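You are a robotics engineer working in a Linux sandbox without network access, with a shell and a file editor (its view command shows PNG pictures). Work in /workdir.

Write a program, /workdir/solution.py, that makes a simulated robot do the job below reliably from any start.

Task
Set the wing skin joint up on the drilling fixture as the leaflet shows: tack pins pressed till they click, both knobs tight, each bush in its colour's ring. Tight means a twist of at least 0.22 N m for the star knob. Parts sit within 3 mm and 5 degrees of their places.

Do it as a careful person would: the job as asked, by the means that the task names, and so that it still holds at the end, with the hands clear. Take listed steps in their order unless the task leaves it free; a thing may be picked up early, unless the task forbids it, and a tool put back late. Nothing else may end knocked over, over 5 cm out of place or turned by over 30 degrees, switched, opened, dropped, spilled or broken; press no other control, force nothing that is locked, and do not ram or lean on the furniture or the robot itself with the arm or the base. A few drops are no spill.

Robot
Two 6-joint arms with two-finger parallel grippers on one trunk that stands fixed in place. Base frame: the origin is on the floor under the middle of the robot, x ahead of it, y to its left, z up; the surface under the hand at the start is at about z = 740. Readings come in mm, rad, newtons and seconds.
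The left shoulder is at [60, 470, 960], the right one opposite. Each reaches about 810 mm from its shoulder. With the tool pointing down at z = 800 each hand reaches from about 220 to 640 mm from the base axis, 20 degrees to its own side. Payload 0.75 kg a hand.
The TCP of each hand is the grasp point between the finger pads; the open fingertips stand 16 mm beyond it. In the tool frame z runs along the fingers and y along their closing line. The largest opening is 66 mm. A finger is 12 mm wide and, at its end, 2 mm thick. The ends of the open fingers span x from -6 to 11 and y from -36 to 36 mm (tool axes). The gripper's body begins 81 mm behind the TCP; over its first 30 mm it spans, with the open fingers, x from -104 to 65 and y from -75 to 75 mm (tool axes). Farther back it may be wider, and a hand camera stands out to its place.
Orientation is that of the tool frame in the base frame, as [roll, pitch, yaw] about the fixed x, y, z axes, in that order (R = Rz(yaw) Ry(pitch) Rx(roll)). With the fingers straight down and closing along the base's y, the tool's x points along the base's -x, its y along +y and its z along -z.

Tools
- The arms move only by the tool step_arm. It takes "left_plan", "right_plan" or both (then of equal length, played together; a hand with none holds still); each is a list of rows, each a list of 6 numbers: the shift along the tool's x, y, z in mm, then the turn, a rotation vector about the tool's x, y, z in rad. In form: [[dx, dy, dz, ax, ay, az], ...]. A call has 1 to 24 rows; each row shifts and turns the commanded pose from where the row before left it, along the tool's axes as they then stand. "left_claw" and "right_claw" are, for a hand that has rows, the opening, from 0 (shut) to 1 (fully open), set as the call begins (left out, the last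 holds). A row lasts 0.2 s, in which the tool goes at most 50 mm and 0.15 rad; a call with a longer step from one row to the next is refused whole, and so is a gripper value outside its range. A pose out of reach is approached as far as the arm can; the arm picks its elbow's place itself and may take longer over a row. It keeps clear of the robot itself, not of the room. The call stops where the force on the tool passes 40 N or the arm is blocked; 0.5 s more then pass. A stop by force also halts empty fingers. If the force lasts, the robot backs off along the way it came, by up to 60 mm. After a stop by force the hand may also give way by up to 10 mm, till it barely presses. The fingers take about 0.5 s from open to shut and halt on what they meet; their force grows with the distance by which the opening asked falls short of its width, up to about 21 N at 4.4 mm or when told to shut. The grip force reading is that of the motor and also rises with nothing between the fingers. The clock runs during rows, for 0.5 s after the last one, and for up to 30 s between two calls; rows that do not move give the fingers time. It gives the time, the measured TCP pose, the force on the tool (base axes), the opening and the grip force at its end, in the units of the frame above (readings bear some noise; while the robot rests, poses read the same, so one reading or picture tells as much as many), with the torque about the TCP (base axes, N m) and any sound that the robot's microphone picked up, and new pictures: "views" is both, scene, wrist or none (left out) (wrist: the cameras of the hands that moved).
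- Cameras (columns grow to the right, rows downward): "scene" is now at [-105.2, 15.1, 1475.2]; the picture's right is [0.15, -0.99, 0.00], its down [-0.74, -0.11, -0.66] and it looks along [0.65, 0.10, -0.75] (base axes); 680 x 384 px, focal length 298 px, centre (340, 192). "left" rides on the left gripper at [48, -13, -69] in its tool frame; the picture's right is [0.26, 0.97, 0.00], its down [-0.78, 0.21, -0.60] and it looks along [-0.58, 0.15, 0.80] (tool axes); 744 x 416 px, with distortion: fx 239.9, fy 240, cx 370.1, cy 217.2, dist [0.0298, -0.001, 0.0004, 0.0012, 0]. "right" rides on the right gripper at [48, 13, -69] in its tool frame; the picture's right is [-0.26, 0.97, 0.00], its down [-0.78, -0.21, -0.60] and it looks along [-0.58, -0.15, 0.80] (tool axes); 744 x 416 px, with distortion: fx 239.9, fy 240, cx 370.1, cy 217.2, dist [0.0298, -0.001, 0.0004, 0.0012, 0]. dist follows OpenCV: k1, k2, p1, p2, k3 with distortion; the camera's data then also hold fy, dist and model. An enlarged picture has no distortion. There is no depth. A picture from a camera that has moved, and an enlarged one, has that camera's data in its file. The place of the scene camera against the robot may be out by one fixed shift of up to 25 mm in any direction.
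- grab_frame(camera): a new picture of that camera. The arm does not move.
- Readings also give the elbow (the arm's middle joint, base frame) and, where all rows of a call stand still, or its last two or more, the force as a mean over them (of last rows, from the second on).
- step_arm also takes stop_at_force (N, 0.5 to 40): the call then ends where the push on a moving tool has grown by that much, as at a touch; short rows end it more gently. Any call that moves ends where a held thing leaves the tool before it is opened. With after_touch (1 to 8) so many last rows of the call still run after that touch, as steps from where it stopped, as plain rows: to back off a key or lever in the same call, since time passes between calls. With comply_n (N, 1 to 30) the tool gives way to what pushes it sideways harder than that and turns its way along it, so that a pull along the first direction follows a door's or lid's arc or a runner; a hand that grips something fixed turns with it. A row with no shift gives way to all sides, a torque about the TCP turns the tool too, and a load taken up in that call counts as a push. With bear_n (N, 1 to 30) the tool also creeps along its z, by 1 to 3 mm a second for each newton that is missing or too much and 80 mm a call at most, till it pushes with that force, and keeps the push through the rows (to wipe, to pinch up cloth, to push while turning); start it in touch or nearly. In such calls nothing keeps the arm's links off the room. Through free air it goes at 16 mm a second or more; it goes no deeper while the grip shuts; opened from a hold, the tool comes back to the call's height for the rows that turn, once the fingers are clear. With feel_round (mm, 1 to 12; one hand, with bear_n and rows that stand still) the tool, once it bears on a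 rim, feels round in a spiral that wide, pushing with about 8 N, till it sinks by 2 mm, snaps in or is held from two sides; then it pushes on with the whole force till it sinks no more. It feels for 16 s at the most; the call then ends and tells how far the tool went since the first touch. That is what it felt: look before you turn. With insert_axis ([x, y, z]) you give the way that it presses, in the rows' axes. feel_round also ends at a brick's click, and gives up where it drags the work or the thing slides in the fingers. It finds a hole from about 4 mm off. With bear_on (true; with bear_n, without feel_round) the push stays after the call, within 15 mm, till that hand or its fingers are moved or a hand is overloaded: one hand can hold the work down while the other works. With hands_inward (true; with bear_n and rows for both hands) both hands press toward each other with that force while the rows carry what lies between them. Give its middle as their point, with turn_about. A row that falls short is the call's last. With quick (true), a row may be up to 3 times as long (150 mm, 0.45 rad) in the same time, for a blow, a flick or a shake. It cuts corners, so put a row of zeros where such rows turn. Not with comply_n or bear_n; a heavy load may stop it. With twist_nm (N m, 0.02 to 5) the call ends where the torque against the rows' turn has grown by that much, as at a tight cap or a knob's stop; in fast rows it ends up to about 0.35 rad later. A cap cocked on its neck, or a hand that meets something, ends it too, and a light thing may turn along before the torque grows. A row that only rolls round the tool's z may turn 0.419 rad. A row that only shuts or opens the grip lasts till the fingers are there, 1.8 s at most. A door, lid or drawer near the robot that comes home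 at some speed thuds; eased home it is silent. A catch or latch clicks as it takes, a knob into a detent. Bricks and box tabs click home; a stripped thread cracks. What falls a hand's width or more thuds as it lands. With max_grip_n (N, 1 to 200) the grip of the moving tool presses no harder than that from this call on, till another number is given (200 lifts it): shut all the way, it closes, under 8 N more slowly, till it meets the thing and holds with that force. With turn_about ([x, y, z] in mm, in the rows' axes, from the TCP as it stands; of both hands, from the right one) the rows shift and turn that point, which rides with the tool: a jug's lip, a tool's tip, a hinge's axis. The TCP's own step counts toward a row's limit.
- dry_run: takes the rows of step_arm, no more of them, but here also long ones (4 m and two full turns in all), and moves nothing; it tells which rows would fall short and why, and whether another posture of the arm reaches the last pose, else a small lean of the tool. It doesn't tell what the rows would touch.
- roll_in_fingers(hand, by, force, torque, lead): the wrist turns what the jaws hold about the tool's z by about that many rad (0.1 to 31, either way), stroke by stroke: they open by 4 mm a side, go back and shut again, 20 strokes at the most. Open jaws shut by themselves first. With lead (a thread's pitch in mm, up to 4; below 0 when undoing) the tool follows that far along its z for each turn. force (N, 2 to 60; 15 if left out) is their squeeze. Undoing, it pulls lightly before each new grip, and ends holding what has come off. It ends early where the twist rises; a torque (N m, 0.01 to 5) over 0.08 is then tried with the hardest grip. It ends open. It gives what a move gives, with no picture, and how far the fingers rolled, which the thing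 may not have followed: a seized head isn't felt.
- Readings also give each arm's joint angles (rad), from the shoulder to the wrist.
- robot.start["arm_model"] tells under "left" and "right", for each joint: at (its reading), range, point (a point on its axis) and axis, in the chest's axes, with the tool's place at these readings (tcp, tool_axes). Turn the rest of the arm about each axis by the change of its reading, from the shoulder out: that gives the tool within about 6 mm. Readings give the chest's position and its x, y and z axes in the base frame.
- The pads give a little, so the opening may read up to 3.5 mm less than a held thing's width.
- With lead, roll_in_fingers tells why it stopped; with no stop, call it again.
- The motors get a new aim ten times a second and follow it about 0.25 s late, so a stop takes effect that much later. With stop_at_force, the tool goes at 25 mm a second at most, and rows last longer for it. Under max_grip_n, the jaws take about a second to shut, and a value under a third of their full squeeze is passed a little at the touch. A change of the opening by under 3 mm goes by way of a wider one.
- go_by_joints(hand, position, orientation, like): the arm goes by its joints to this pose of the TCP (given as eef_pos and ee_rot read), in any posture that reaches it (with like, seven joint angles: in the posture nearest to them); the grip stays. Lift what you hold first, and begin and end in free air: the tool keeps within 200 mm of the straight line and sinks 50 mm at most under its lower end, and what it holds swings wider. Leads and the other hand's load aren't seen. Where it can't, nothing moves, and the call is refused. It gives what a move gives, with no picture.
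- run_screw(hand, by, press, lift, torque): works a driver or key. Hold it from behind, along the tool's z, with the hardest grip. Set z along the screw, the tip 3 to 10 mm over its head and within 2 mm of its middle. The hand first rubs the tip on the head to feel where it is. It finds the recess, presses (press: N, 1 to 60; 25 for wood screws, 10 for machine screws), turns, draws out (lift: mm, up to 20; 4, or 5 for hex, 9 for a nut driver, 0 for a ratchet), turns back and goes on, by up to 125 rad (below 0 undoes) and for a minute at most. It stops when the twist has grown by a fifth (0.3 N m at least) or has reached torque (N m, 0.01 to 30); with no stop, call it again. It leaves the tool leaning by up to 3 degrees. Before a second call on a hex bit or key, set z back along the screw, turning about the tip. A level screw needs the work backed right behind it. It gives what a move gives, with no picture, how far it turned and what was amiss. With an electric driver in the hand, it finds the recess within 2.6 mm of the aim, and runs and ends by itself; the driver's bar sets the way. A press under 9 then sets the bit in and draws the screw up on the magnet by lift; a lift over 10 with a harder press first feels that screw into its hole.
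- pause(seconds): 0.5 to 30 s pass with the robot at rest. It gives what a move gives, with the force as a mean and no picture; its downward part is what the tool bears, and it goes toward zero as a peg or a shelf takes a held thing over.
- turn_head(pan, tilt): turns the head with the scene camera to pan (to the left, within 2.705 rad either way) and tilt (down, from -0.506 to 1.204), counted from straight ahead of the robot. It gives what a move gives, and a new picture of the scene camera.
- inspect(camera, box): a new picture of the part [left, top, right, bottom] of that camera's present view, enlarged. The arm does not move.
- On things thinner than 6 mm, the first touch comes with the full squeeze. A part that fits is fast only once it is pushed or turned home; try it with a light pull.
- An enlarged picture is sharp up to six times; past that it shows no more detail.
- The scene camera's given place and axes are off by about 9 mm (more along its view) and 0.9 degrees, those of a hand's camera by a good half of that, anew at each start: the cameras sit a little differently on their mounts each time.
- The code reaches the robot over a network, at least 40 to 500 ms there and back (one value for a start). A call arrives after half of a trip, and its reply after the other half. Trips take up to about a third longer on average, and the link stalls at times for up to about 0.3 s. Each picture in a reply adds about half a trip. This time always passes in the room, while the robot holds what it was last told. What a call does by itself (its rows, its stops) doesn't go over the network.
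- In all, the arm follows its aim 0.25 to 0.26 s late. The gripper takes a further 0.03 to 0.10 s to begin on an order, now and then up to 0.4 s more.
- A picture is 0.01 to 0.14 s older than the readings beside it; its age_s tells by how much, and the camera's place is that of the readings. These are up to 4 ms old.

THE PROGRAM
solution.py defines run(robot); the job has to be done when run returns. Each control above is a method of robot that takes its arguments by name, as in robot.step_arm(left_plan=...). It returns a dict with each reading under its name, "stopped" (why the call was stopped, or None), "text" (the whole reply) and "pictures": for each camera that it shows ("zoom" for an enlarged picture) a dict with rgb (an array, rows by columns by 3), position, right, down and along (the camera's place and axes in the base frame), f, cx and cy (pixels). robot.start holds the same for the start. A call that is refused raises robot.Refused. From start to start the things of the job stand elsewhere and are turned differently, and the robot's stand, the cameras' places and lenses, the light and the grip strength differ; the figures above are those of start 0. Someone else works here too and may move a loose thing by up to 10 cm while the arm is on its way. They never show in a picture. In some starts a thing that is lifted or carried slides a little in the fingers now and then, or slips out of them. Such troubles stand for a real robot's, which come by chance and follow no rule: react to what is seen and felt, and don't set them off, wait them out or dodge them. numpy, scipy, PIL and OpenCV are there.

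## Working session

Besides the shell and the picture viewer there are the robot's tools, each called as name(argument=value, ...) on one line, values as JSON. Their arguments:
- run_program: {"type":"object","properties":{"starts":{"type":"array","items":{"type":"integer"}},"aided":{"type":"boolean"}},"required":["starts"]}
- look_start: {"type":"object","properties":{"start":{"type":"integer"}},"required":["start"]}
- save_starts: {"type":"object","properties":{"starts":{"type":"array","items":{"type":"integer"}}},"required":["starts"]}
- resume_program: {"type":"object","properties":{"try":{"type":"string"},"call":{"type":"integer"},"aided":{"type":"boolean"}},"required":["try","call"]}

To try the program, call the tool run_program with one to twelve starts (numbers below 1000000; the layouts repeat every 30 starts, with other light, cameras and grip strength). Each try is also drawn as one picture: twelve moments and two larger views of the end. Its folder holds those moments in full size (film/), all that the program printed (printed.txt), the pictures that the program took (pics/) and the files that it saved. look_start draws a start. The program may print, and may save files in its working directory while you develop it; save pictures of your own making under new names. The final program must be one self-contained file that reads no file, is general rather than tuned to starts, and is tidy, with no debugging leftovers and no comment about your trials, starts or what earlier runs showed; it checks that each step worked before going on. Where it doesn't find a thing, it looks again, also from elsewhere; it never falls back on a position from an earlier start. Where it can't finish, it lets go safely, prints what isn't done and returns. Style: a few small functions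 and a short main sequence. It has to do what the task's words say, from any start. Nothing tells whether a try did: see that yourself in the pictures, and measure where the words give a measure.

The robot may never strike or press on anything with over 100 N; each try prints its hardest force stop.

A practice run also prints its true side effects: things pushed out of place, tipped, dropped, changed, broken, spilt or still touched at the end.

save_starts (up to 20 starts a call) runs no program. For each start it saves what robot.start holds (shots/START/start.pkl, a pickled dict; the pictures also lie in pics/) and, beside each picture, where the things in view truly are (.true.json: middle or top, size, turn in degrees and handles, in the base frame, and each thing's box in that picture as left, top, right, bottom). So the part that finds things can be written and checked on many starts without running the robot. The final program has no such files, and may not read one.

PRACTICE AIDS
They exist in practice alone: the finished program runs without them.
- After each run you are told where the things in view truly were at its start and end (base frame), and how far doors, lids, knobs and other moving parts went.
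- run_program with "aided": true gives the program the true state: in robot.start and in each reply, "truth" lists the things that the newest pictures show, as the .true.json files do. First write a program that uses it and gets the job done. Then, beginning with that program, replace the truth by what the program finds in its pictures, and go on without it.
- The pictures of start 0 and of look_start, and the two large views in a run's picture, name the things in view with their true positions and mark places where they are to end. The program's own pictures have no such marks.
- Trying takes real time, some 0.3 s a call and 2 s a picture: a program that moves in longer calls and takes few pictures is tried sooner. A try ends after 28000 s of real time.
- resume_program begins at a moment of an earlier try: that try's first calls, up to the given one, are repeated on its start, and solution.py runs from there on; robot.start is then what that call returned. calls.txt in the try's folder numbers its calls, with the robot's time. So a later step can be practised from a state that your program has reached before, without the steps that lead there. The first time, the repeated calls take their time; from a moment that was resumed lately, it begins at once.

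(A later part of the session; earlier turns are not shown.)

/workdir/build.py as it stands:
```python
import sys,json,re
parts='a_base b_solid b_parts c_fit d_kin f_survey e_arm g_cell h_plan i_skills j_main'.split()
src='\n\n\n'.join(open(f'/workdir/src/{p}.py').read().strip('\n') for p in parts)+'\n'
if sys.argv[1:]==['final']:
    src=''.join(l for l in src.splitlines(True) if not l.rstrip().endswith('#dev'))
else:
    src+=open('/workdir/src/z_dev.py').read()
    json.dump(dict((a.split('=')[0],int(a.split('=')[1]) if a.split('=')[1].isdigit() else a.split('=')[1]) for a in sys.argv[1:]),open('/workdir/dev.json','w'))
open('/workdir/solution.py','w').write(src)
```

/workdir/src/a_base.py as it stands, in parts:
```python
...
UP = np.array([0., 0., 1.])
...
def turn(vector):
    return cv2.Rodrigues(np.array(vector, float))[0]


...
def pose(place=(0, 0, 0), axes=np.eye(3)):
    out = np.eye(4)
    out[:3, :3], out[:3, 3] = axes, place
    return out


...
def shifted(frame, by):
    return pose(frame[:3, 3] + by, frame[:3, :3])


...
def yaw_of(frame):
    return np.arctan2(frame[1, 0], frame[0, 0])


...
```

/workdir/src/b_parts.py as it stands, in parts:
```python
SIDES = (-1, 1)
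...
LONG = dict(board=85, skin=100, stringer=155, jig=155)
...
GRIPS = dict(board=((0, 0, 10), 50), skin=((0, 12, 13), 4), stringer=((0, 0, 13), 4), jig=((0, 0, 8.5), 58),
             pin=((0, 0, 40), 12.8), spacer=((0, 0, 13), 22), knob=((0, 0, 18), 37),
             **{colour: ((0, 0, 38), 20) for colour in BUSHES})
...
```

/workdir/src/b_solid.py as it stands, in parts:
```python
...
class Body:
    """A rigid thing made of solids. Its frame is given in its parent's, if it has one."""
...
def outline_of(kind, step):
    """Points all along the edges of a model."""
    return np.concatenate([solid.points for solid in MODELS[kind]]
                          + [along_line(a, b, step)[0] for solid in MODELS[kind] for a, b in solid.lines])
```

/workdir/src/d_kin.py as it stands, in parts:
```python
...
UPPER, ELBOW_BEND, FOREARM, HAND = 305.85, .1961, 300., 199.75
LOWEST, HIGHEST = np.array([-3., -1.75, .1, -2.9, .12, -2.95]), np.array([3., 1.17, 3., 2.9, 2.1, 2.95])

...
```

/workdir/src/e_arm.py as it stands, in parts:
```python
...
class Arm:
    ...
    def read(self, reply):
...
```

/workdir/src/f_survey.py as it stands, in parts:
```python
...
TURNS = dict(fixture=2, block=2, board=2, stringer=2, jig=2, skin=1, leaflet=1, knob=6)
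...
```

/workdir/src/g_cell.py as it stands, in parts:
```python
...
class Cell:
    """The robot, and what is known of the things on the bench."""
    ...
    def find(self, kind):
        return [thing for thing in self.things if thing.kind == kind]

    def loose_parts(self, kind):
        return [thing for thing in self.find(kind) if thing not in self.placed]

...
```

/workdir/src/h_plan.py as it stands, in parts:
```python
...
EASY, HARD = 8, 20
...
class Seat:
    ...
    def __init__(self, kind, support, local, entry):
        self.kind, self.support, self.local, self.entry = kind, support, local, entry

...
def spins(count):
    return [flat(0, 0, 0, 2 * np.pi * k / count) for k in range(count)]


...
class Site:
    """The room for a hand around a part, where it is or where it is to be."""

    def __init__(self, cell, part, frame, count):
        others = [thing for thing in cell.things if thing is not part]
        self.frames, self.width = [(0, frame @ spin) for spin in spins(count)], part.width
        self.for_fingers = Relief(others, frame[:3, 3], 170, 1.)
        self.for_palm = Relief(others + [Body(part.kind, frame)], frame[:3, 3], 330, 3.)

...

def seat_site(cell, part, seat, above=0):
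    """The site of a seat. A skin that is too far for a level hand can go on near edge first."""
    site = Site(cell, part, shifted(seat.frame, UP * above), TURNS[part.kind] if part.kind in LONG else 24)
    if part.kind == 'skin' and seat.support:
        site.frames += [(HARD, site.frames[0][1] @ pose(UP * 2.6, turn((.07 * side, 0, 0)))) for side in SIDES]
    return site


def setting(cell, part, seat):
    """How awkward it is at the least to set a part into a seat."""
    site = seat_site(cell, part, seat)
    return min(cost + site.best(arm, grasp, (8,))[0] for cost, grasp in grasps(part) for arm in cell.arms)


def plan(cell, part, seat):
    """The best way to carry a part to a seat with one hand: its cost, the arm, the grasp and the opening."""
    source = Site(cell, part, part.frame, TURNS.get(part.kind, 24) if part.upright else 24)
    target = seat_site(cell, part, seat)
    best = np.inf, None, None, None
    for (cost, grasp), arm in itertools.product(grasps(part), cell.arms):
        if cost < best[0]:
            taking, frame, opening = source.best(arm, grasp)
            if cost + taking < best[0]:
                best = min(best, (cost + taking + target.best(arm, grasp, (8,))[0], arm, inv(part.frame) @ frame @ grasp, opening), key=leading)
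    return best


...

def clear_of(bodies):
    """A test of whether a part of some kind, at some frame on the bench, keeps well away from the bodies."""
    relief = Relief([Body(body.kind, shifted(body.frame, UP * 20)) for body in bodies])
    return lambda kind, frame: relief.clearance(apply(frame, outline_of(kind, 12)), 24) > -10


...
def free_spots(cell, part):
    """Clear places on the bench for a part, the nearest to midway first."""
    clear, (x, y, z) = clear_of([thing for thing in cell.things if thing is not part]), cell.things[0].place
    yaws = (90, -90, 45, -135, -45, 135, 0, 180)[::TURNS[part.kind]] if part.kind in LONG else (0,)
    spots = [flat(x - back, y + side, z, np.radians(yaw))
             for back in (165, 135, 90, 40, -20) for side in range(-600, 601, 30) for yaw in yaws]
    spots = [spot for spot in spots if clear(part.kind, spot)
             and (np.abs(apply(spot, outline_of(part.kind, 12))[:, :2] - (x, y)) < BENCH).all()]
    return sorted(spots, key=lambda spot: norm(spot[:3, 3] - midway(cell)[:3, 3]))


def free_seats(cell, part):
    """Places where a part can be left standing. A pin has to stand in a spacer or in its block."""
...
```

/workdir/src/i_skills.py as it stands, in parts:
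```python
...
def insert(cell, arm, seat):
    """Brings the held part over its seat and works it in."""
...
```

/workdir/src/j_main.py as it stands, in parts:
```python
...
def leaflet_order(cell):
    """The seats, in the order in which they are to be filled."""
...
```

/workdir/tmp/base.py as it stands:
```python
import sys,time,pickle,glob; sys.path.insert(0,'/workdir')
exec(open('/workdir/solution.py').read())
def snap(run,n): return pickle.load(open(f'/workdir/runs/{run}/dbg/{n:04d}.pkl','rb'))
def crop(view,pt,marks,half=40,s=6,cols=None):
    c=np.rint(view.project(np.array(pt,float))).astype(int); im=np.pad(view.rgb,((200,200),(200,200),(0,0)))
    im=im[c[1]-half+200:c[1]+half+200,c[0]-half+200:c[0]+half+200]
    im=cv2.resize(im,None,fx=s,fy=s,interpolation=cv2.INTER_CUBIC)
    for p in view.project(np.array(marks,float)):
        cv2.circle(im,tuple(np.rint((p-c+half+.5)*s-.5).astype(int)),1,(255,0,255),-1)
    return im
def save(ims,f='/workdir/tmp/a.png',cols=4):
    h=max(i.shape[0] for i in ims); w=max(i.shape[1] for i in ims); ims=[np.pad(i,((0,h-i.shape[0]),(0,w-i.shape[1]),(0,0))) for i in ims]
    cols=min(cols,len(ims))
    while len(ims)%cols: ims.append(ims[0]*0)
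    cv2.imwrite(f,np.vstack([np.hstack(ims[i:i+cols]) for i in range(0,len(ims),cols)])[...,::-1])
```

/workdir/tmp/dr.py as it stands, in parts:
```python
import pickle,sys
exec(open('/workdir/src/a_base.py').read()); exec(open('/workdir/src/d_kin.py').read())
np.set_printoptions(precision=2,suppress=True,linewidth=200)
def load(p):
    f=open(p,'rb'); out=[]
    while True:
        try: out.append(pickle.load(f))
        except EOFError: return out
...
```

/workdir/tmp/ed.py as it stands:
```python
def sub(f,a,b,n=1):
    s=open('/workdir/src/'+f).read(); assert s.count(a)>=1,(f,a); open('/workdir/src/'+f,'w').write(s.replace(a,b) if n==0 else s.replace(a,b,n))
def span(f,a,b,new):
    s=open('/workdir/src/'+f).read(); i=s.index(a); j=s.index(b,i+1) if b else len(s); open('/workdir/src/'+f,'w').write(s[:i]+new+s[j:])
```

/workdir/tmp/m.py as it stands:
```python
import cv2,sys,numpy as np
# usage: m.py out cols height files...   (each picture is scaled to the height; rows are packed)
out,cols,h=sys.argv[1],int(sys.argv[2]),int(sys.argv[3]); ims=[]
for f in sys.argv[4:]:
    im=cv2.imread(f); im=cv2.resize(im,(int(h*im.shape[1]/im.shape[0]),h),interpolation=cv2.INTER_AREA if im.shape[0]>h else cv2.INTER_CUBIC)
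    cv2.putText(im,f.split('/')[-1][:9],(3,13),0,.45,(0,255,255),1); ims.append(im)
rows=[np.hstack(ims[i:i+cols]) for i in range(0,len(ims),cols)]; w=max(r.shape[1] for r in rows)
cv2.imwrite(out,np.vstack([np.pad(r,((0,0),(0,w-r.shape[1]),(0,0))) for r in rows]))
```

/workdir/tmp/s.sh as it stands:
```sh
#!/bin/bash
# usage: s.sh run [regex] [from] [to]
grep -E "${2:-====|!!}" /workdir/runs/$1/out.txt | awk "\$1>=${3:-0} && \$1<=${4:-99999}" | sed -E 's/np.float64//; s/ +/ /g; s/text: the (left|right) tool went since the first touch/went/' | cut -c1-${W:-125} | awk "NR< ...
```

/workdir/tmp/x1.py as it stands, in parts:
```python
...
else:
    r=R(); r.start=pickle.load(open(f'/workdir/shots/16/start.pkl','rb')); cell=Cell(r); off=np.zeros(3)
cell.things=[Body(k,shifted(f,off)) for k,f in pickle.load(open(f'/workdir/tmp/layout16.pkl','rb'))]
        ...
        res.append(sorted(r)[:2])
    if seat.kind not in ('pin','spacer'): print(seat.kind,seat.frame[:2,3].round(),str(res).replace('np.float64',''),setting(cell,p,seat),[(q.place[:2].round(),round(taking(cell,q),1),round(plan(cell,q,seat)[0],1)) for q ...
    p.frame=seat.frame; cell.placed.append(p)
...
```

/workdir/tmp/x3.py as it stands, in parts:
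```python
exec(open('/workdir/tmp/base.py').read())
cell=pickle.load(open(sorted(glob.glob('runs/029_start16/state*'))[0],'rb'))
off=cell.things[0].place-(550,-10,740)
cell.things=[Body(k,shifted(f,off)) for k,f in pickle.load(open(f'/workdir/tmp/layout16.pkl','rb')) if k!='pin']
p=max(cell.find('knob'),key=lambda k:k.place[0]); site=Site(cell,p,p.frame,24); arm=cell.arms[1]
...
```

```bash
cd /workdir && python - <<'E'
import sys; sys.path.insert(0,'tmp')
from ed import *
sub('b_parts.py',"knob=((0, 0, 18), 37)","knob=((0, 0, 20.5), 37)")
sub('d_kin.py',"np.array([3., 1.17,","np.array([3., 1.205,")
sub('h_plan.py',"def __init__(self, cell, part, frame, count):","def __init__(self, cell, part, frame):")
sub('h_plan.py',"""        self.frames, self.width = [(0, frame @ spin) for spin in spins(count)], part.width
""","""        self.frames = [(0, frame @ spin) for spin in spins(TURNS[part.kind] if part.kind in LONG else 24)]
        self.width = part.width
""")
span('h_plan.py',"def seat_site","def setting",'''def seat_site(cell, part, seat, above=0):
    """The site of a seat. A skin that is too far for a level hand can go on with its near edge first."""
    site = Site(cell, part, shifted(seat.frame, UP * above))
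    if part.kind == 'skin' and seat.support:
        site.frames += [(10 + 100 * roll, site.frames[0][1] @ pose(UP * (37 * roll - 2), turn((roll * side, 0, 0))))
                        for roll in (.07, .11, .15) for side in SIDES]
    return site


''')
sub('h_plan.py',"""    source = Site(cell, part, part.frame, TURNS.get(part.kind, 24) if part.upright else 24)
    target = seat_site(cell, part, seat)
""","""    source, target = Site(cell, part, part.frame), seat_site(cell, part, seat)
    if part.kind == 'knob':  # best held between its lobes
        source.frames = [(EASY * bool(k % 4) * part.upright, frame) for k, (_, frame) in enumerate(source.frames)]
""")
E
python build.py; export OMP_NUM_THREADS=1; python tmp/x1.py cal > tmp/o1.txt & python tmp/pl.py 16 > tmp/o2.txt; wait; cat tmp/o1.txt tmp/o2.txt | sed 's/np.float64//g; s/array//g'
```

```text
board [564.  -6.] [[(592, 40, (4.2), 1), (601, 35, (3.7), 1)], [(586, 40, (4.2), 1), (594, 35, (3.7), 1)]] 17.315388003160297 [(([400., 275.]), (0.6), inf)]
skin [602.  -6.] [[(587, 50, (48.3), 5), (591, 45, (47.7), 1)], [(583, 50, (48.3), 5), (586, 45, (47.7), 1)]] 60.96263304091331 [(([613., 224.]), (5.0), inf), (([598., 453.]), (0.5), inf)]
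skin [526.  -6.] [[(498, 55, (48.9), 5), (501, 50, (48.3), 1)], [(493, 55, (48.9), 5), (495, 50, (48.3), 1)]] 3.040276704544413 [(([598., 453.]), (0.5), (5.8))]
stringer [564.  -6.] [[(593, 40, (4.2), 5), (602, 40, (1.9), 5)], [(587, 40, (4.2), 5), (595, 40, (1.9), 5)]] 17.2723593722043 [(([419., -30.]), (0.2), (20.1))]
jig [564.  -6.] [[(587, 45, (4.7), 5), (596, 40, (4.2), 5)], [(581, 45, (4.7), 5), (589, 40, (4.2), 5)]] 13.591980412301456 [(([ 544., -284.]), (0.2), inf)]
knob [ 564. -161.] [[(636, 55, (3.7), 0), (636, 55, (3.7), 0)], [(416, 55, (3.7), 0), (422, 55, (3.7), 0)]] 0.30896837655081666 [(([ 793., -397.]), (36.1), (24.7)), (([434., 490.]), (0.4), inf)]
[inf, (0.0)]
knob [563. 149.] [[(423, 55, (3.7), 0), (427, 55, (3.7), 0)], [(622, 55, (3.7), 0), (624, 55, (3.7), 0)]] 0.3636499034952284 [(([434., 490.]), (0.4), (1.1))]
[(0.0), inf]
start 16 [550. -10.] blue*[,570,-580]:12r50 spacer*[460,320]:1l15 board:inf skin:inf skin:6l35b15 stringer:17r35b15 spacer*[385,-10]:1l10 pin*[385,-10]:0r5 pin:1l25 pin*[385,-10]:0r5 pin:1l15 pin:1r20 pin:1r15 spacer:0r10 spacer*[385,-10]:1r5 spacer:0l10 jig*[385,-10]:0r5b0 jig:14r35b15 knob:23r50 knob:1l10 yellow:1r20 yellow:7r50 blue:4r40 blue:3r30 white:3r30 white:6r45 57
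```

```bash
cd /workdir && python - <<'E'
import sys; sys.path.insert(0,'tmp')
from ed import *
span('h_plan.py',"def seat_site","def setting",'''def seat_site(cell, part, seat, above=0):
    """The site of a seat. A skin or board that is too far for a level hand can go in with its near edge first."""
    site = Site(cell, part, shifted(seat.frame, UP * above))
    if part.kind in ('skin', 'board') and seat.support:
        half = outline_of(part.kind, 12)[:, 1].max()
        site.frames += [(10 + 100 * roll, frame @ pose(UP * (half * roll - 2), turn((roll * side, 0, 0))))
                        for _, frame in site.frames for roll in (.07, .11, .15) for side in SIDES]
    return site


''')
E
python build.py; cat > tmp/x4.py <<'E'
exec(open('/workdir/tmp/base.py').read())
class R: pass
r=R(); r.start=pickle.load(open(f'/workdir/shots/16/start.pkl','rb')); cell=Cell(r)
cell.things=[Body(k,f) for k,f in pickle.load(open(f'/workdir/tmp/layout16.pkl','rb'))]
seats=list(leaflet_order(cell)); p=cell.loose_parts('board')[0]; print(plan(cell,p,seats[0])[:2]); p.frame=seats[0].frame; cell.placed.append(p)
seat=seats[1]
for p in cell.find('skin'):
    start=p.frame; print(p.place,yaw_of(start),plan(cell,p,seat)[0]); st=free_seats(cell,p); print(len(st))
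    for s in st[:14]:
        a=plan(cell,p,s); p.frame=s.frame; b=plan(cell,p,seat); p.frame=start
        print(s.frame[:2,3].round(),round(np.degrees(yaw_of(s.frame))),round(a[0],1),round(b[0],1),b[1] and b[1].name)
E
python tmp/x4.py
```

```text
(np.float64(37.79558288373913), <sol.Arm object at 0x7f1700c95010>)
[599.441 219.802 740.   ] 3.1055118321910116 inf
8
[460. 320.] -45 6.3 72.4 left
[460. 320.] 135 2.9 inf None
[ 460. -580.] 0 inf inf None
[ 460. -580.] 180 inf 66.4 right
[ 510. -580.] 0 inf inf None
[ 510. -580.] 180 inf 65.1 right
[ 570. -580.] 0 inf inf None
[ 570. -580.] 180 inf 64.4 right
[584.119 449.121 740.   ] 1.8352565312639075 inf
52
[460. 350.] 45 1.1 69.3 left
[460. 350.] -135 0.5 68.7 left
[460. 350.] 0 1.0 inf None
[460. 350.] 180 0.4 inf None
[510. 350.] 0 1.0 74.0 left
[510. 350.] 180 0.4 inf None
[460. 380.] 45 1.1 69.7 left
[460. 380.] -135 0.5 68.9 left
[460. 380.] 0 1.0 inf None
[460. 380.] 180 0.4 inf None
[570. 350.] 0 0.9 73.4 left
[570. 350.] 180 0.3 inf None
[510. 380.] 0 1.0 inf None
[510. 380.] 180 0.4 inf None
```

```bash
cd /workdir && python - <<'E'
import sys; sys.path.insert(0,'tmp')
from ed import *
sub('h_plan.py',"def clear_of(bodies):","def clear_of(bodies, margin=24):")
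sub('h_plan.py',"keeps well away from the bodies","keeps away from the bodies")
sub('h_plan.py',"outline_of(kind, 12)), 24) > -10","outline_of(kind, 12)), margin) > -10")
sub('h_plan.py',"""    clear, (x, y, z) = clear_of([thing for thing in cell.things if thing is not part]), cell.things[0].place
""","""    clear = clear_of([thing for thing in cell.things if thing is not part], 14 if part.kind in LONG else 24)
    x, y, z = cell.things[0].place
""")
E
python build.py; export OMP_NUM_THREADS=1; python tmp/pl.py 16 2 > tmp/o1.txt & python tmp/pl.py 6 9 4 > tmp/o2.txt; wait; cat tmp/o1.txt tmp/o2.txt | sed 's/np.float64//g; s/array//g'
```

```text
start 16 [550. -10.] blue*[,570,-580]:12r50 spacer*[460,320]:1l15 board:38l35b15 skin*[385,290]:3l10b0 skin:69l45b45 skin:6l35b15 stringer:17r35b15 spacer*[385,-10]:1l10 pin*[385,-10]:0r5 pin:1l25 pin*[385,-10]:0r5 pin:1l15 pin:1r20 pin:1r15 spacer:0r10 spacer*[385,-10]:1r5 spacer:0l10 jig*[385,-10]:0r5b0 jig:14r35b15 knob:23r50 knob:1l10 yellow:1r20 yellow:7r50 blue:4r40 blue:3r30 white:3r30 white:6r45 60
start 2 [450. -10.] board*[315,500]:2l0b0 board:5l25b0 skin:8l30b0 skin:8l0b0 stringer:1r20b0 pin:7r40 pin:4r35 pin:0r0 pin:0r0 spacer:0r0 spacer*[285,-10]:1r0 spacer:0l0 jig:2r20b0 knob:0r0 knob:0l0 yellow:0r5 yellow:2r30 blue:1r25 blue:2r25 white:1r15 white:2r30 29
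start 6 [501. -60.] board:20l40b15 stringer*[461,420]:1l15b0 skin*[336,,,0]:0l0b0 skin:6r30b0 skin:5l35b15 stringer*[336,,,0]:0l0b0 stringer:1r20b0 pin:5r40 pin:3r35 pin:0r5 pin:0r0 spacer:0r0 spacer*[336,,,0]:0r0 spacer:0l10 jig:2r20b0 knob:0r0 knob:0l10 yellow:1r5 yellow:3r40 blue:1r20 blue:1r10 white:1r15 white:2r25 70
start 9 [500. -60.] board:20l40b15 stringer*[460,300]:1l15b0 skin*[335,,,0]:0l0b0 skin:6r30b0 skin*[335,,,0]:3l5b0 skin:0r5b0 stringer*[335,,,0]:0l0b0 stringer:1r20b0 pin:6r35 pin:4r35 pin:0r5 pin:0r0 spacer:0r0 spacer*[335,,,0]:0r0 spacer:0l10 jig:5r15b15 knob:1r0 knob:1l10 yellow:0r5 yellow:4r40 blue:2r20 blue:4r40 white:2r10 white:2r30 60
start 4 [500.  40.] blue*[,520,-560]:8r50 board:4l25b0 skin*[410,460]:2l0b0 skin:10l35b15 skin:1l10b0 stringer:2l25b0 spacer*[335,,10]:0r0 pin*[335,,10]:0r5 pin:0l5 pin*[335,,10]:0r5 pin:0l0 pin:1r20 pin:1r10 spacer:0r5 spacer*[335,,10]:0r0 spacer:0l0 jig*[335,,10]:1r15b0 jig:2l25b0 knob:1r5 knob:0l0 yellow:3r20 yellow:9r45 blue:5r45 blue:3r30 white:3r30 white:7r45 44
```

run_program(starts=[10,12,13,16])

```text
start 10: the program ran to its end; ended at 1310 s after 505 calls; force stops 0; side effects: none; picture: runs/031_start10/film.png
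truly, at the start (base frame, mm): backing board middle [323.0, 248.0, 748.0], turned -87.0 degrees; skin panel middle [499.0, 225.0, 752.0], turned 9.0 degrees; skin panel middle [482.0, 443.0, 752.0], turned -76.0 degrees; primed splice stringer middle [324.0, -41.0, 752.0], turned -90.0 degrees; drill jig bar middle [466.0, -266.0, 746.0], turned 0.0 degrees; blue slip bush middle [592.0, 8.0, 761.0], turned 75.0 degrees; blue slip bush middle [398.0, -505.0, 761.0], turned 127.0 degrees; yellow slip bush middle [478.0, -199.0, 761.0], turned -11.0 degrees; yellow slip bush middle [494.0, -501.0, 761.0], turned -77.0 degrees; white slip bush middle [393.0, -95.0, 761.0], turned -18.0 degrees; white slip bush middle [707.0, -279.0, 761.0], turned 51.0 degrees; brass spacer middle [302.0, -370.0, 752.0], turned -55.0 degrees; brass spacer middle [667.0, -151.0, 752.0], turned 91.0 degrees; copper tack pin middle [479.0, -359.0, 784.0], turned -86.0 degrees; copper tack pin middle [482.0, -409.0, 784.0], turned -86.0 degrees; copper tack pin middle [525.0, -356.0, 784.0], turned -86.0 degrees
truly, at the end (base frame, mm): backing board middle [499.0, -10.0, 760.0], turned 90.0 degrees; skin panel middle [461.0, -10.0, 780.0], turned 90.0 degrees; skin panel middle [538.0, -10.0, 780.0], turned -90.0 degrees; primed splice stringer middle [501.0, -10.0, 784.0], turned -90.0 degrees; drill jig bar middle [466.0, -266.0, 746.0], turned 0.0 degrees; blue slip bush middle [414.0, 284.0, 761.0], turned -176.0 degrees; blue slip bush middle [398.0, -505.0, 761.0], turned 127.0 degrees; yellow slip bush middle [478.0, -199.0, 761.0], turned -11.0 degrees; yellow slip bush middle [494.0, -501.0, 761.0], turned -77.0 degrees; white slip bush middle [393.0, -95.0, 761.0],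 turned -18.0 degrees; white slip bush middle [707.0, -279.0, 761.0], turned 51.0 degrees; brass spacer middle [335.0, 26.0, 752.0], turned -58.0 degrees; brass spacer middle [667.0, -151.0, 752.0], turned 91.0 degrees; copper tack pin middle [479.0, 90.0, 788.0], turned -135.0 degrees; copper tack pin middle [521.0, -110.0, 788.0], turned -63.0 degrees; copper tack pin middle [279.0, -16.0, 747.0], turned 136.0 degrees
Not done: pin, spacer, spacer, jig, knob, knob, yellow, yellow, blue, blue, white, white (no pin is to be seen).

start 12: the program ran to its end; ended at 2497 s after 941 calls; force stops 0; side effects: none; picture: runs/031_start12/film.png
truly, at the start (base frame, mm): backing board middle [296.0, 386.0, 748.0], turned -90.0 degrees; skin panel middle [616.0, 327.0, 752.0], turned -15.0 degrees; skin panel middle [445.0, 562.0, 752.0], turned 67.0 degrees; primed splice stringer middle [376.0, 116.0, 752.0], turned -91.0 degrees; drill jig bar middle [458.0, -130.0, 746.0], turned -1.0 degrees; blue slip bush middle [481.0, -191.0, 761.0], turned 31.0 degrees; blue slip bush middle [785.0, -336.0, 761.0], turned 149.0 degrees; yellow slip bush middle [564.0, -223.0, 761.0], turned -134.0 degrees; yellow slip bush middle [332.0, -223.0, 761.0], turned 1.0 degrees; white slip bush middle [342.0, -411.0, 761.0], turned 134.0 degrees; white slip bush middle [554.0, -441.0, 761.0], turned 3.0 degrees; brass spacer middle [289.0, -217.0, 752.0], turned -37.0 degrees; brass spacer middle [288.0, -360.0, 752.0], turned 164.0 degrees; copper tack pin middle [430.0, -279.0, 784.0], turned -92.0 degrees; copper tack pin middle [429.0, -329.0, 784.0], turned -92.0 degrees; copper tack pin middle [476.0, -281.0, 784.0], turned -92.0 degrees
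truly, at the end (base frame, mm): backing board middle [500.0, 89.0, 760.0], turned -90.0 degrees; skin panel middle [538.0, 90.0, 780.0], turned -90.0 degrees; skin panel middle [462.0, 90.0, 780.0], turned 90.0 degrees; primed splice stringer middle [501.0, 90.0, 784.0], turned -90.0 degrees; drill jig bar middle [500.0, 89.0, 806.0], turned 90.0 degrees; blue slip bush middle [485.0, 139.0, 805.0], turned 77.0 degrees; blue slip bush middle [785.0, -336.0, 761.0], turned 149.0 degrees; yellow slip bush middle [517.0, 139.0, 805.0], turned 76.0 degrees; white slip bush middle [342.0, -411.0, 761.0], turned 134.0 degrees; white slip bush middle [554.0, -441.0, 761.0], turned 3.0 degrees; brass spacer middle [500.0, -65.0, 788.0], turned -73.0 degrees; copper tack pin middle [521.0, -10.0, 788.0], turned -162.0 degrees; copper tack pin middle [479.0, -10.0, 788.0], turned -90.0 degrees; copper tack pin middle [521.0, 190.0, 788.0], turned -28.0 degrees; star knob middle [500.0, 245.0, 825.0], turned -103.0 degrees; star knob middle [500.0, -65.0, 825.0], turned 44.0 degrees
Not done: blue, white, white (the blue is out of reach).

start 13: the program ran to its end; ended at 2597 s after 1030 calls; force stops 0; side effects: none; picture: runs/031_start13/film.png
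truly, at the start (base frame, mm): backing board middle [369.0, 347.0, 748.0], turned -84.0 degrees; skin panel middle [583.0, 398.0, 752.0], turned 6.0 degrees; skin panel middle [532.0, 578.0, 752.0], turned 140.0 degrees; primed splice stringer middle [357.0, 66.0, 752.0], turned -84.0 degrees; drill jig bar middle [466.0, -166.0, 746.0], turned 0.0 degrees; blue slip bush middle [740.0, -407.0, 761.0], turned -22.0 degrees; blue slip bush middle [340.0, -428.0, 761.0], turned -22.0 degrees; yellow slip bush middle [387.0, -439.0, 761.0], turned 128.0 degrees; yellow slip bush middle [605.0, -408.0, 761.0], turned 65.0 degrees; white slip bush middle [383.0, -510.0, 761.0], turned 99.0 degrees; white slip bush middle [482.0, -103.0, 761.0], turned 102.0 degrees; brass spacer middle [392.0, -249.0, 752.0], turned 172.0 degrees; brass spacer middle [341.0, -233.0, 752.0], turned -30.0 degrees; copper tack pin middle [452.0, -246.0, 784.0], turned -98.0 degrees; copper tack pin middle [446.0, -296.0, 784.0], turned -98.0 degrees; copper tack pin middle [498.0, -253.0, 784.0], turned -98.0 degrees
truly, at the end (base frame, mm): backing board middle [501.0, 89.0, 760.0], turned -90.0 degrees; skin panel middle [539.0, 90.0, 780.0], turned -90.0 degrees; skin panel middle [462.0, 90.0, 780.0], turned 90.0 degrees; primed splice stringer middle [501.0, 90.0, 784.0], turned -90.0 degrees; drill jig bar middle [501.0, 89.0, 806.0], turned 90.0 degrees; blue slip bush middle [485.0, 139.0, 805.0], turned 0.0 degrees; blue slip bush middle [517.0, 40.0, 805.0], turned 85.0 degrees; yellow slip bush middle [517.0, 139.0, 805.0], turned 170.0 degrees; yellow slip bush middle [485.0, 40.0, 805.0], turned 155.0 degrees; white slip bush middle [517.0, 89.0, 805.0], turned 176.0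 degrees; white slip bush middle [485.0, 90.0, 805.0], turned 39.0 degrees; brass spacer middle [500.0, -65.0, 788.0], turned 150.0 degrees; brass spacer middle [500.0, 244.0, 788.0], turned 29.0 degrees; copper tack pin middle [521.0, -10.0, 788.0], turned -42.0 degrees; copper tack pin middle [479.0, -10.0, 788.0], turned -45.0 degrees; copper tack pin middle [521.0, 190.0, 788.0], turned -9.0 degrees

start 16: the program ran to its end; ended at 2747 s after 978 calls; force stops 0; side effects: none; picture: runs/031_start16/film.png
truly, at the start (base frame, mm): backing board middle [387.0, 272.0, 748.0], turned -100.0 degrees; skin panel middle [600.0, 219.0, 752.0], turned 178.0 degrees; skin panel middle [586.0, 449.0, 752.0], turned 105.0 degrees; primed splice stringer middle [405.0, -33.0, 752.0], turned -88.0 degrees; drill jig bar middle [529.0, -288.0, 746.0], turned -1.0 degrees; blue slip bush middle [677.0, -76.0, 761.0], turned -172.0 degrees; blue slip bush middle [401.0, -443.0, 761.0], turned 84.0 degrees; yellow slip bush middle [449.0, -506.0, 761.0], turned 62.0 degrees; yellow slip bush middle [537.0, -204.0, 761.0], turned 88.0 degrees; white slip bush middle [554.0, -485.0, 761.0], turned 56.0 degrees; white slip bush middle [384.0, -369.0, 761.0], turned -19.0 degrees; brass spacer middle [337.0, -76.0, 752.0], turned 112.0 degrees; brass spacer middle [339.0, -380.0, 752.0], turned 18.0 degrees; copper tack pin middle [458.0, -367.0, 784.0], turned -90.0 degrees; copper tack pin middle [458.0, -417.0, 784.0], turned -90.0 degrees; copper tack pin middle [504.0, -367.0, 784.0], turned -90.0 degrees
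truly, at the end (base frame, mm): backing board middle [549.0, -10.0, 760.0], turned -90.0 degrees; skin panel middle [588.0, -10.0, 780.0], turned -90.0 degrees; skin panel middle [512.0, -10.0, 780.0], turned 90.0 degrees; primed splice stringer middle [550.0, -10.0, 784.0], turned -90.0 degrees; drill jig bar middle [550.0, -10.0, 806.0], turned 90.0 degrees; blue slip bush middle [535.0, 41.0, 805.0], turned -158.0 degrees; blue slip bush middle [567.0, -60.0, 805.0], turned 175.0 degrees; yellow slip bush middle [567.0, 41.0, 805.0], turned -2.0 degrees; yellow slip bush middle [535.0, -60.0, 805.0], turned 58.0 degrees; white slip bush middle [535.0, -9.0, 805.0], turned 147.0 degrees; white slip bush middle [567.0, -9.0, 805.0], turned 86.0 degrees; brass spacer middle [551.0, -165.0, 788.0], turned 101.0 degrees; brass spacer middle [550.0, 145.0, 788.0], turned 124.0 degrees; copper tack pin middle [529.0, -110.0, 788.0], turned -48.0 degrees; copper tack pin middle [571.0, 90.0, 789.0], turned 8.0 degrees; copper tack pin middle [529.0, 90.0, 788.0], turned 2.0 degrees
```

```bash
cd /workdir && for s in 10 12 13 16; do echo "-- $s"; N=70 W=105 bash tmp/s.sh 031_start$s '!!|rival|find' 40 | cut -c1-110| head -24; done; N=40 bash tmp/s.sh 031_start10 '====|!!|released|pushed|pick w' 260
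```

```text
-- 10
 301 772 651 !! the pin is not seen in the fingers
 320 815 696 find pin 0.57 (array([350.3, -40.5, 745.9]), array([-0.49, 0.87, -0.02]))
 323 832 704 rival 0.00 None against 0.01
 323 832 704 !! the pin is not where it was
 332 852 720 find pin 0.04 (array([ 646.4, -162.3, 778.6]), array([-0.03, -0.03, 1. ]))
 394 1000 833 find pin 0.04 (array([ 647. , -159.4, 778.7]), array([-0.02, 0. , 1. ]))
 397 1008 840 find pin 0.03 (array([ 465.3, -416.7, 787.1]), array([-0.02, -0. , 1. ]))
 402 1025 849 find pin 0.01 (array([314.1, 15.6, 779.5]), array([0.02, 0.02, 1. ]))
 405 1033 854 find pin 0.00 None
 407 1041 858 !! no pin is to be seen
 410 1041 864 find pin 0.04 (array([ 646.3, -159.7, 778.6]), array([-0.04, -0.07, 1. ]))
 413 1053 873 find pin 0.04 (array([ 646.1, -159.9, 778.6]), array([-0.02, -0. , 1. ]))
 416 1062 879 find pin 0.03 (array([ 464.3, -416.7, 787.2]), array([-0.01, 0. , 1. ]))
 421 1078 889 find pin 0.01 (array([313.9, 15.4, 779.4]), array([0.03, 0.02, 1. ]))
 424 1086 895 find pin 0.00 None
 426 1095 898 !! no pin is to be seen
 429 1095 905 find pin 0.04 (array([ 646.3, -159.8, 778.6]), array([-0.04, -0.07, 1. ]))
 432 1107 913 find pin 0.04 (array([ 646. , -160. , 778.6]), array([-0.02, 0.01, 1. ]))
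 435 1115 919 find pin 0.02 (array([ 463.7, -417.2, 787.1]), array([-0.03, -0.01, 1. ]))
 440 1132 930 find pin 0.01 (array([314.3, 15.4, 779.4]), array([0.02, 0.02, 1. ]))
 443 1140 936 find pin 0.00 None
 445 1148 939 !! no pin is to be seen
 448 1148 946 find pin 0.05 (array([ 645.3, -162.4, 778.4]), array([-0.02, -0.06, 1. ]))
 451 1160 953 find pin 0.04 (array([ 646. , -159.3, 778.8]), array([-0.01, -0.01, 1. ]))
-- 12
 538 1317 1056 rival 0.70 (array([ 363., -319., 756.]), array([0., 0., 1.])) against 0.05
 538 1317 1056 !! the knob is not where it was
 791 2138 1750 !! the right arm stopped: stopped in row 1 (right hand): the held thing left the tool; the
 800 2154 1768 find yellow 0.77 (array([ 561.3, -232.5, 771.2]), array([0., 0., 1.]))
 918 2437 2048 !! the blue is out of reach
 926 2458 2069 !! the blue is out of reach
 929 2458 2081 !! the blue is out of reach
 932 2458 2094 !! the blue is out of reach
 935 2458 2108 !! the blue is out of reach
 938 2458 2120 !! the blue is out of reach
-- 13
 479 1124 927 !! the left arm stopped: stopped in row 6 (left hand): the held thing left the tool; the co
 487 1140 941 find jig 0.90 (array([324.1, -5.3, 750. ]), array([0., 0., 1.]))
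-- 16
 267 673 552 @ pushed 0 s -0.3 l [-0.4 -0.4] z [7.7 7.7] roll 0.04 -0.04 F [ 2. 5.1 10.1]
 274 687 566 released pin 0.90 off [-0.37 0.347 1.43 0.012 -0.013 -0. ]
 274 687 569 ==== pin [ 505. -365. 754.] -> [460. 81. 758.] cost 5.7 ('right', (40.0), 28.8)
 284 723 590 pick width 11.2 miss [ 0.648 0.189 0.439 0.011 -0.005 0.003]
 297 757 625 @ pushed 0 s 3.2 l [10.1 10.1] z [17.9 17.9] roll 0.20 -0.02 F [-2.4 -5.3 8.8]
 301 772 651 !! the pin is not seen in the fingers
 320 815 696 ==== pin [367. -69. 746.] -> [316. 17. 746.] cost 12.2 ('left', (55.0), 28.8)
 323 832 704 !! the pin is not where it was
 332 852 722 ==== pin [ 459. -366. 753.] -> [460. 81. 758.] cost 6.1 ('right', (40.0), 28.8)
 340 878 734 pick width 11.3 miss [ 0.876 1.451 0.697 0.014 -0.014 0.005]
 355 912 762 @ pushed 0 s 0.0 l [0.7 0.7] z [4.4 4.4] roll -0.06 0.01 F [ 1.1 -7.9 8.6]
 363 927 775 released pin 0.89 off [ 0.294 0.801 -0.835 0.004 0.01 -0. ]
 363 927 776 ==== pin [ 463. -417. 754.] -> [ 502. -119. 758.] cost 0.7 ('right', (15.0), 28.8)
 371 950 789 pick width 11.7 miss [ 0.096 0.438 -0.075 0.013 -0.007 0.007]
 383 973 809 @ pushed 0 s 0.6 l [0.4 0.4] z [5.4 5.4] roll -0.02 0.01 F [-7.8 -0.8 12. ]
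 391 990 826 released pin 0.83 off [-0.246 -0.218 0.601 0.001 -0.017 -0. ]
 407 1041 858 !! no pin is to be seen
 426 1095 898 !! no pin is to be seen
 445 1148 939 !! no pin is to be seen
 464 1202 977 !! no pin is to be seen
 483 1256 1014 !! no pin is to be seen
 502 1309 1051 !! no pin is to be seen
```

```bash
cd /workdir && N=70 W=150 bash tmp/s.sh 031_start10 '.' 284 332 | grep -v maybe; ls runs/031_start10/dbg | awk '$0>"0284" && $0<"0333"' | grep jpg | tr '\n' ' '; ls runs/031_start10/pics | grep png | awk '$0>"300" && $0<"345"' | tr '\n' ' '
```

```text
 284 723 590 pick width 11.2 miss [ 0.648 0.189 0.439 0.011 -0.005 0.003]
 290 737 603 look pin 0.33/54 fixture 0.81/407 skin 0.92/110 skin 0.87/269 stringer 0.97/568 pin 0.71/72 |x| 2.7
 290 737 604 again ((0.3503184713375796), 55)
 290 737 605 again ((0.35947712418300654), 55)
 290 737 606 again ((0.6118421052631579), 93)
 290 737 606 in hand [ 2.715 0.519 -7.084 -0.01 0.234 0.014] hand [-1.133 -0.592 0.026 0.001 -0.005 -0.001]
 290 737 606 settle pin off 11.80 miss [ 8.7 8. -6.4] [ 199. -145. 4.]
 291 745 611 settle pin off 2.11 miss [1.7 1.3 2.6] [ 13. -16. 2.]
 292 749 614 settle pin off 2.35 miss [1.6 1.7 2.8] [ 19. -20. 1.]
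 293 754 617 settle pin off 0.67 miss [-0.2 0.6 0.6] [14. -8. -0.]
 297 757 625 look pin 0.51/92 fixture 0.87/426 skin 0.94/64 skin 0.79/322 stringer 0.85/458 pin 0.89/70 |x| 4.2
 297 757 625 again ((0.7297297297297297), 135)
 297 757 625 in hand [-5.591 -0.635 3.681 0.016 -0.196 -0.013] hand [-0.315 0.033 -0.785 0.004 0.001 0. ]
 297 757 625 @ pushed 0 s 3.2 l [10.1 10.1] z [17.9 17.9] roll 0.20 -0.02 F [-2.4 -5.3 8.8]
 298 771 644 stopped: stopped in row 2 (right hand): it sank and bears again, or is held from two sides; the commanded pose is now t
 298 771 644 went: [-3.4, -4.8, -24.4]
 299 772 645 anchor [-0.1 0.3 0.4] F [-0.4, 0.8, 0.0] -> [1.2, 1.7, 2.3]
 301 772 648 look pin 0.24/26 fixture 0.84/416 skin 1.00/19 skin 0.68/444 stringer 0.88/247 pin 0.90/54 |x| 4.9
 301 772 649 again ((0.2604166666666667), 25)
 301 772 649 again ((0.2604166666666667), 25)
 301 772 650 again ((0.2604166666666667), 25)
 301 772 651 again ((0.2604166666666667), 25)
 301 772 651 !! the pin is not seen in the fingers
 310 793 672 look pin 0.17/36 spacer 0.91/177 fixture 0.81/295 skin 0.96/218 stringer 1.00/19 |x| 5.1
 310 793 673 again ((0.2300469483568075), 49)
 310 793 673 again ((0.2300469483568075), 49)
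 310 793 674 again ((0.2300469483568075), 49)
 310 793 675 again ((0.2300469483568075), 49)
 319 815 688 check jig 0.84 [0.6 0.6 0. ]
 319 815 689 check block 0.86 [0.4 1.2 0. ]
 319 815 689 check leaflet 0.65 [-1.6 0.2 0. ]
 319 815 689 check pin 0.60 [ 0.7 0.9 -0. ]
 319 815 689 check pin 0.64 [ 0. 1.2 -0.1]
 319 815 689 check pin 0.00 [ 1. -0.3 0.1]
 319 815 689 check knob 0.77 [1.6 0.1 0. ]
 319 815 689 check knob 0.60 [-0.9 -0.5 0. ]
 319 815 689 check spacer 0.80 [-1.1 2.1 0. ]
 319 815 689 check spacer 0.70 [-0.3 1. 0. ]
 319 815 689 check blue 0.60 [1.5 0.5 0. ]
 319 815 690 check blue 0.54 [-0.5 -2.1 0. ]
 319 815 690 check yellow 0.64 [0.5 0.6 0. ]
 319 815 690 check yellow 0.53 [1.3 0.9 0. ]
 319 815 690 check white 0.60 [0.4 0.2 0. ]
 319 815 690 check white 0.49 [-0.4 1.5 0. ]
 320 815 696 find pin 0.57 (array([350.3, -40.5, 745.9]), array([-0.49, 0.87, -0.02]))
 320 815 696 ==== pin [367. -69. 746.] -> [316. 17. 746.] cost 12.2 ('left', (55.0), 28.8)
 323 832 703 look pin 0.01/2 |x| 0.6
0290.jpg 0297.jpg 0301.jpg 0310.jpg 0323.jpg 300_zoom.png 306_zoom.png 307_zoom.png 314_zoom.png 315_zoom.png 320_zoom.png 331_zoom.png 332_zoom.png 339_zoom.png 340_zoom.png 343_zoom.png 344_zoom.png 
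```

```bash
cd /workdir && d=runs/031_start10/dbg; python tmp/m.py tmp/a.png 1 330 $d/0290.jpg $d/0297.jpg $d/0301.jpg $d/0310.jpg
```

```text
(no output)
```

View /workdir/tmp/a.png

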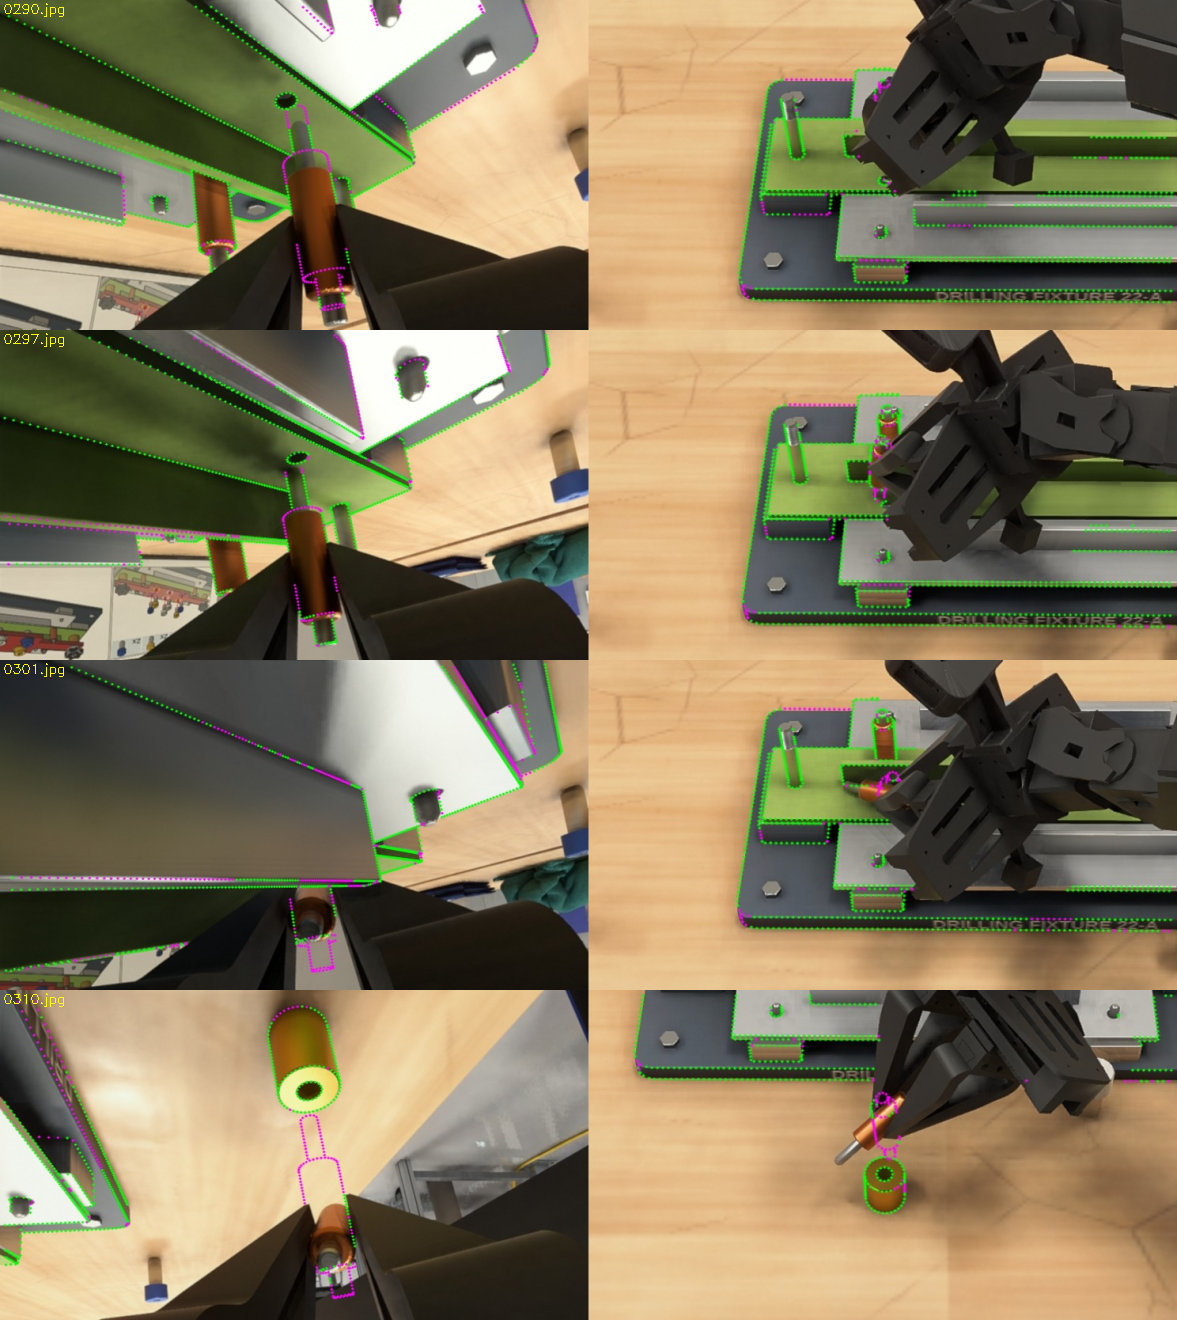

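```bash
cd /workdir && d=runs/031_start10/pics; ls $d | grep png | awk '$0>"320" && $0<"440"' | tr '\n' ' '; python - <<'E'
import glob,json
for f in sorted(glob.glob('/workdir/runs/031_start10/pics/*_zoom.json'))[-75:]:
    p=json.load(open(f)); print(f[-13:-10],round(p['position'][2]),round(p['f']),end=' | ')
E
```

```text
320_zoom.png 331_zoom.png 332_zoom.png 339_zoom.png 340_zoom.png 343_zoom.png 344_zoom.png 352_zoom.png 353_zoom.png 361_zoom.png 362_zoom.png 363_zoom.png 364_zoom.png 367_zoom.png 375_zoom.png 376_zoom.png 377_zoom.png 380_zoom.png 392_zoom.png 393_zoom.png 400_zoom.png 401_zoom.png 408_zoom.png 409_zoom.png 412_zoom.png 423_zoom.png 424_zoom.png 429_zoom.png 430_zoom.png 437_zoom.png 438_zoom.png 314 899 559 | 315 1472 1707 | 320 860 433 | 331 853 492 | 332 1472 1707 | 339 816 422 | 340 1472 1697 | 343 791 427 | 344 1472 1697 | 352 838 430 | 353 1472 1707 | 361 1472 704 | 362 1472 704 | 363 1472 704 | 364 1472 1707 | 367 808 545 | 375 1472 704 | 376 1472 704 | 377 1472 704 | 380 863 429 | 392 857 456 | 393 1472 1707 | 400 824 469 | 401 1472 1697 | 408 860 405 | 409 1472 1707 | 412 898 608 | 423 893 600 | 424 1472 1707 | 429 865 602 | 430 1472 1707 | 437 902 712 | 438 1472 1707 | 442 1079 272 | 445 1084 272 | 450 1082 272 | 453 1077 272 | 456 1472 704 | 457 1472 704 | 458 1472 700 | 462 1084 272 | 465 1083 272 | 470 1082 272 | 473 1083 272 | 476 1472 704 | 477 1472 704 | 478 1472 700 | 481 1083 272 | 485 1083 272 | 490 1082 272 | 493 1080 272 | 496 1472 704 | 497 1472 704 | 498 1472 700 | 501 1085 272 | 505 1083 272 | 510 1081 272 | 513 1081 272 | 516 1472 704 | 517 1472 704 | 518 1472 700 | 521 1084 272 | 524 1084 272 | 530 1079 272 | 533 1084 272 | 536 1472 704 | 537 1472 704 | 538 1472 700 | 541 1084 272 | 544 1083 272 | 549 1082 272 | 553 1080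 272 | 556 1472 704 | 557 1472 704 | 558 1472 700 | 
```

```bash
cd /workdir && d=runs/031_start10/pics; python tmp/m.py tmp/a.png 2 340 $d/362_zoom.png $d/364_zoom.png $d/376_zoom.png $d/457_zoom.png
```

```text
(no output)
```

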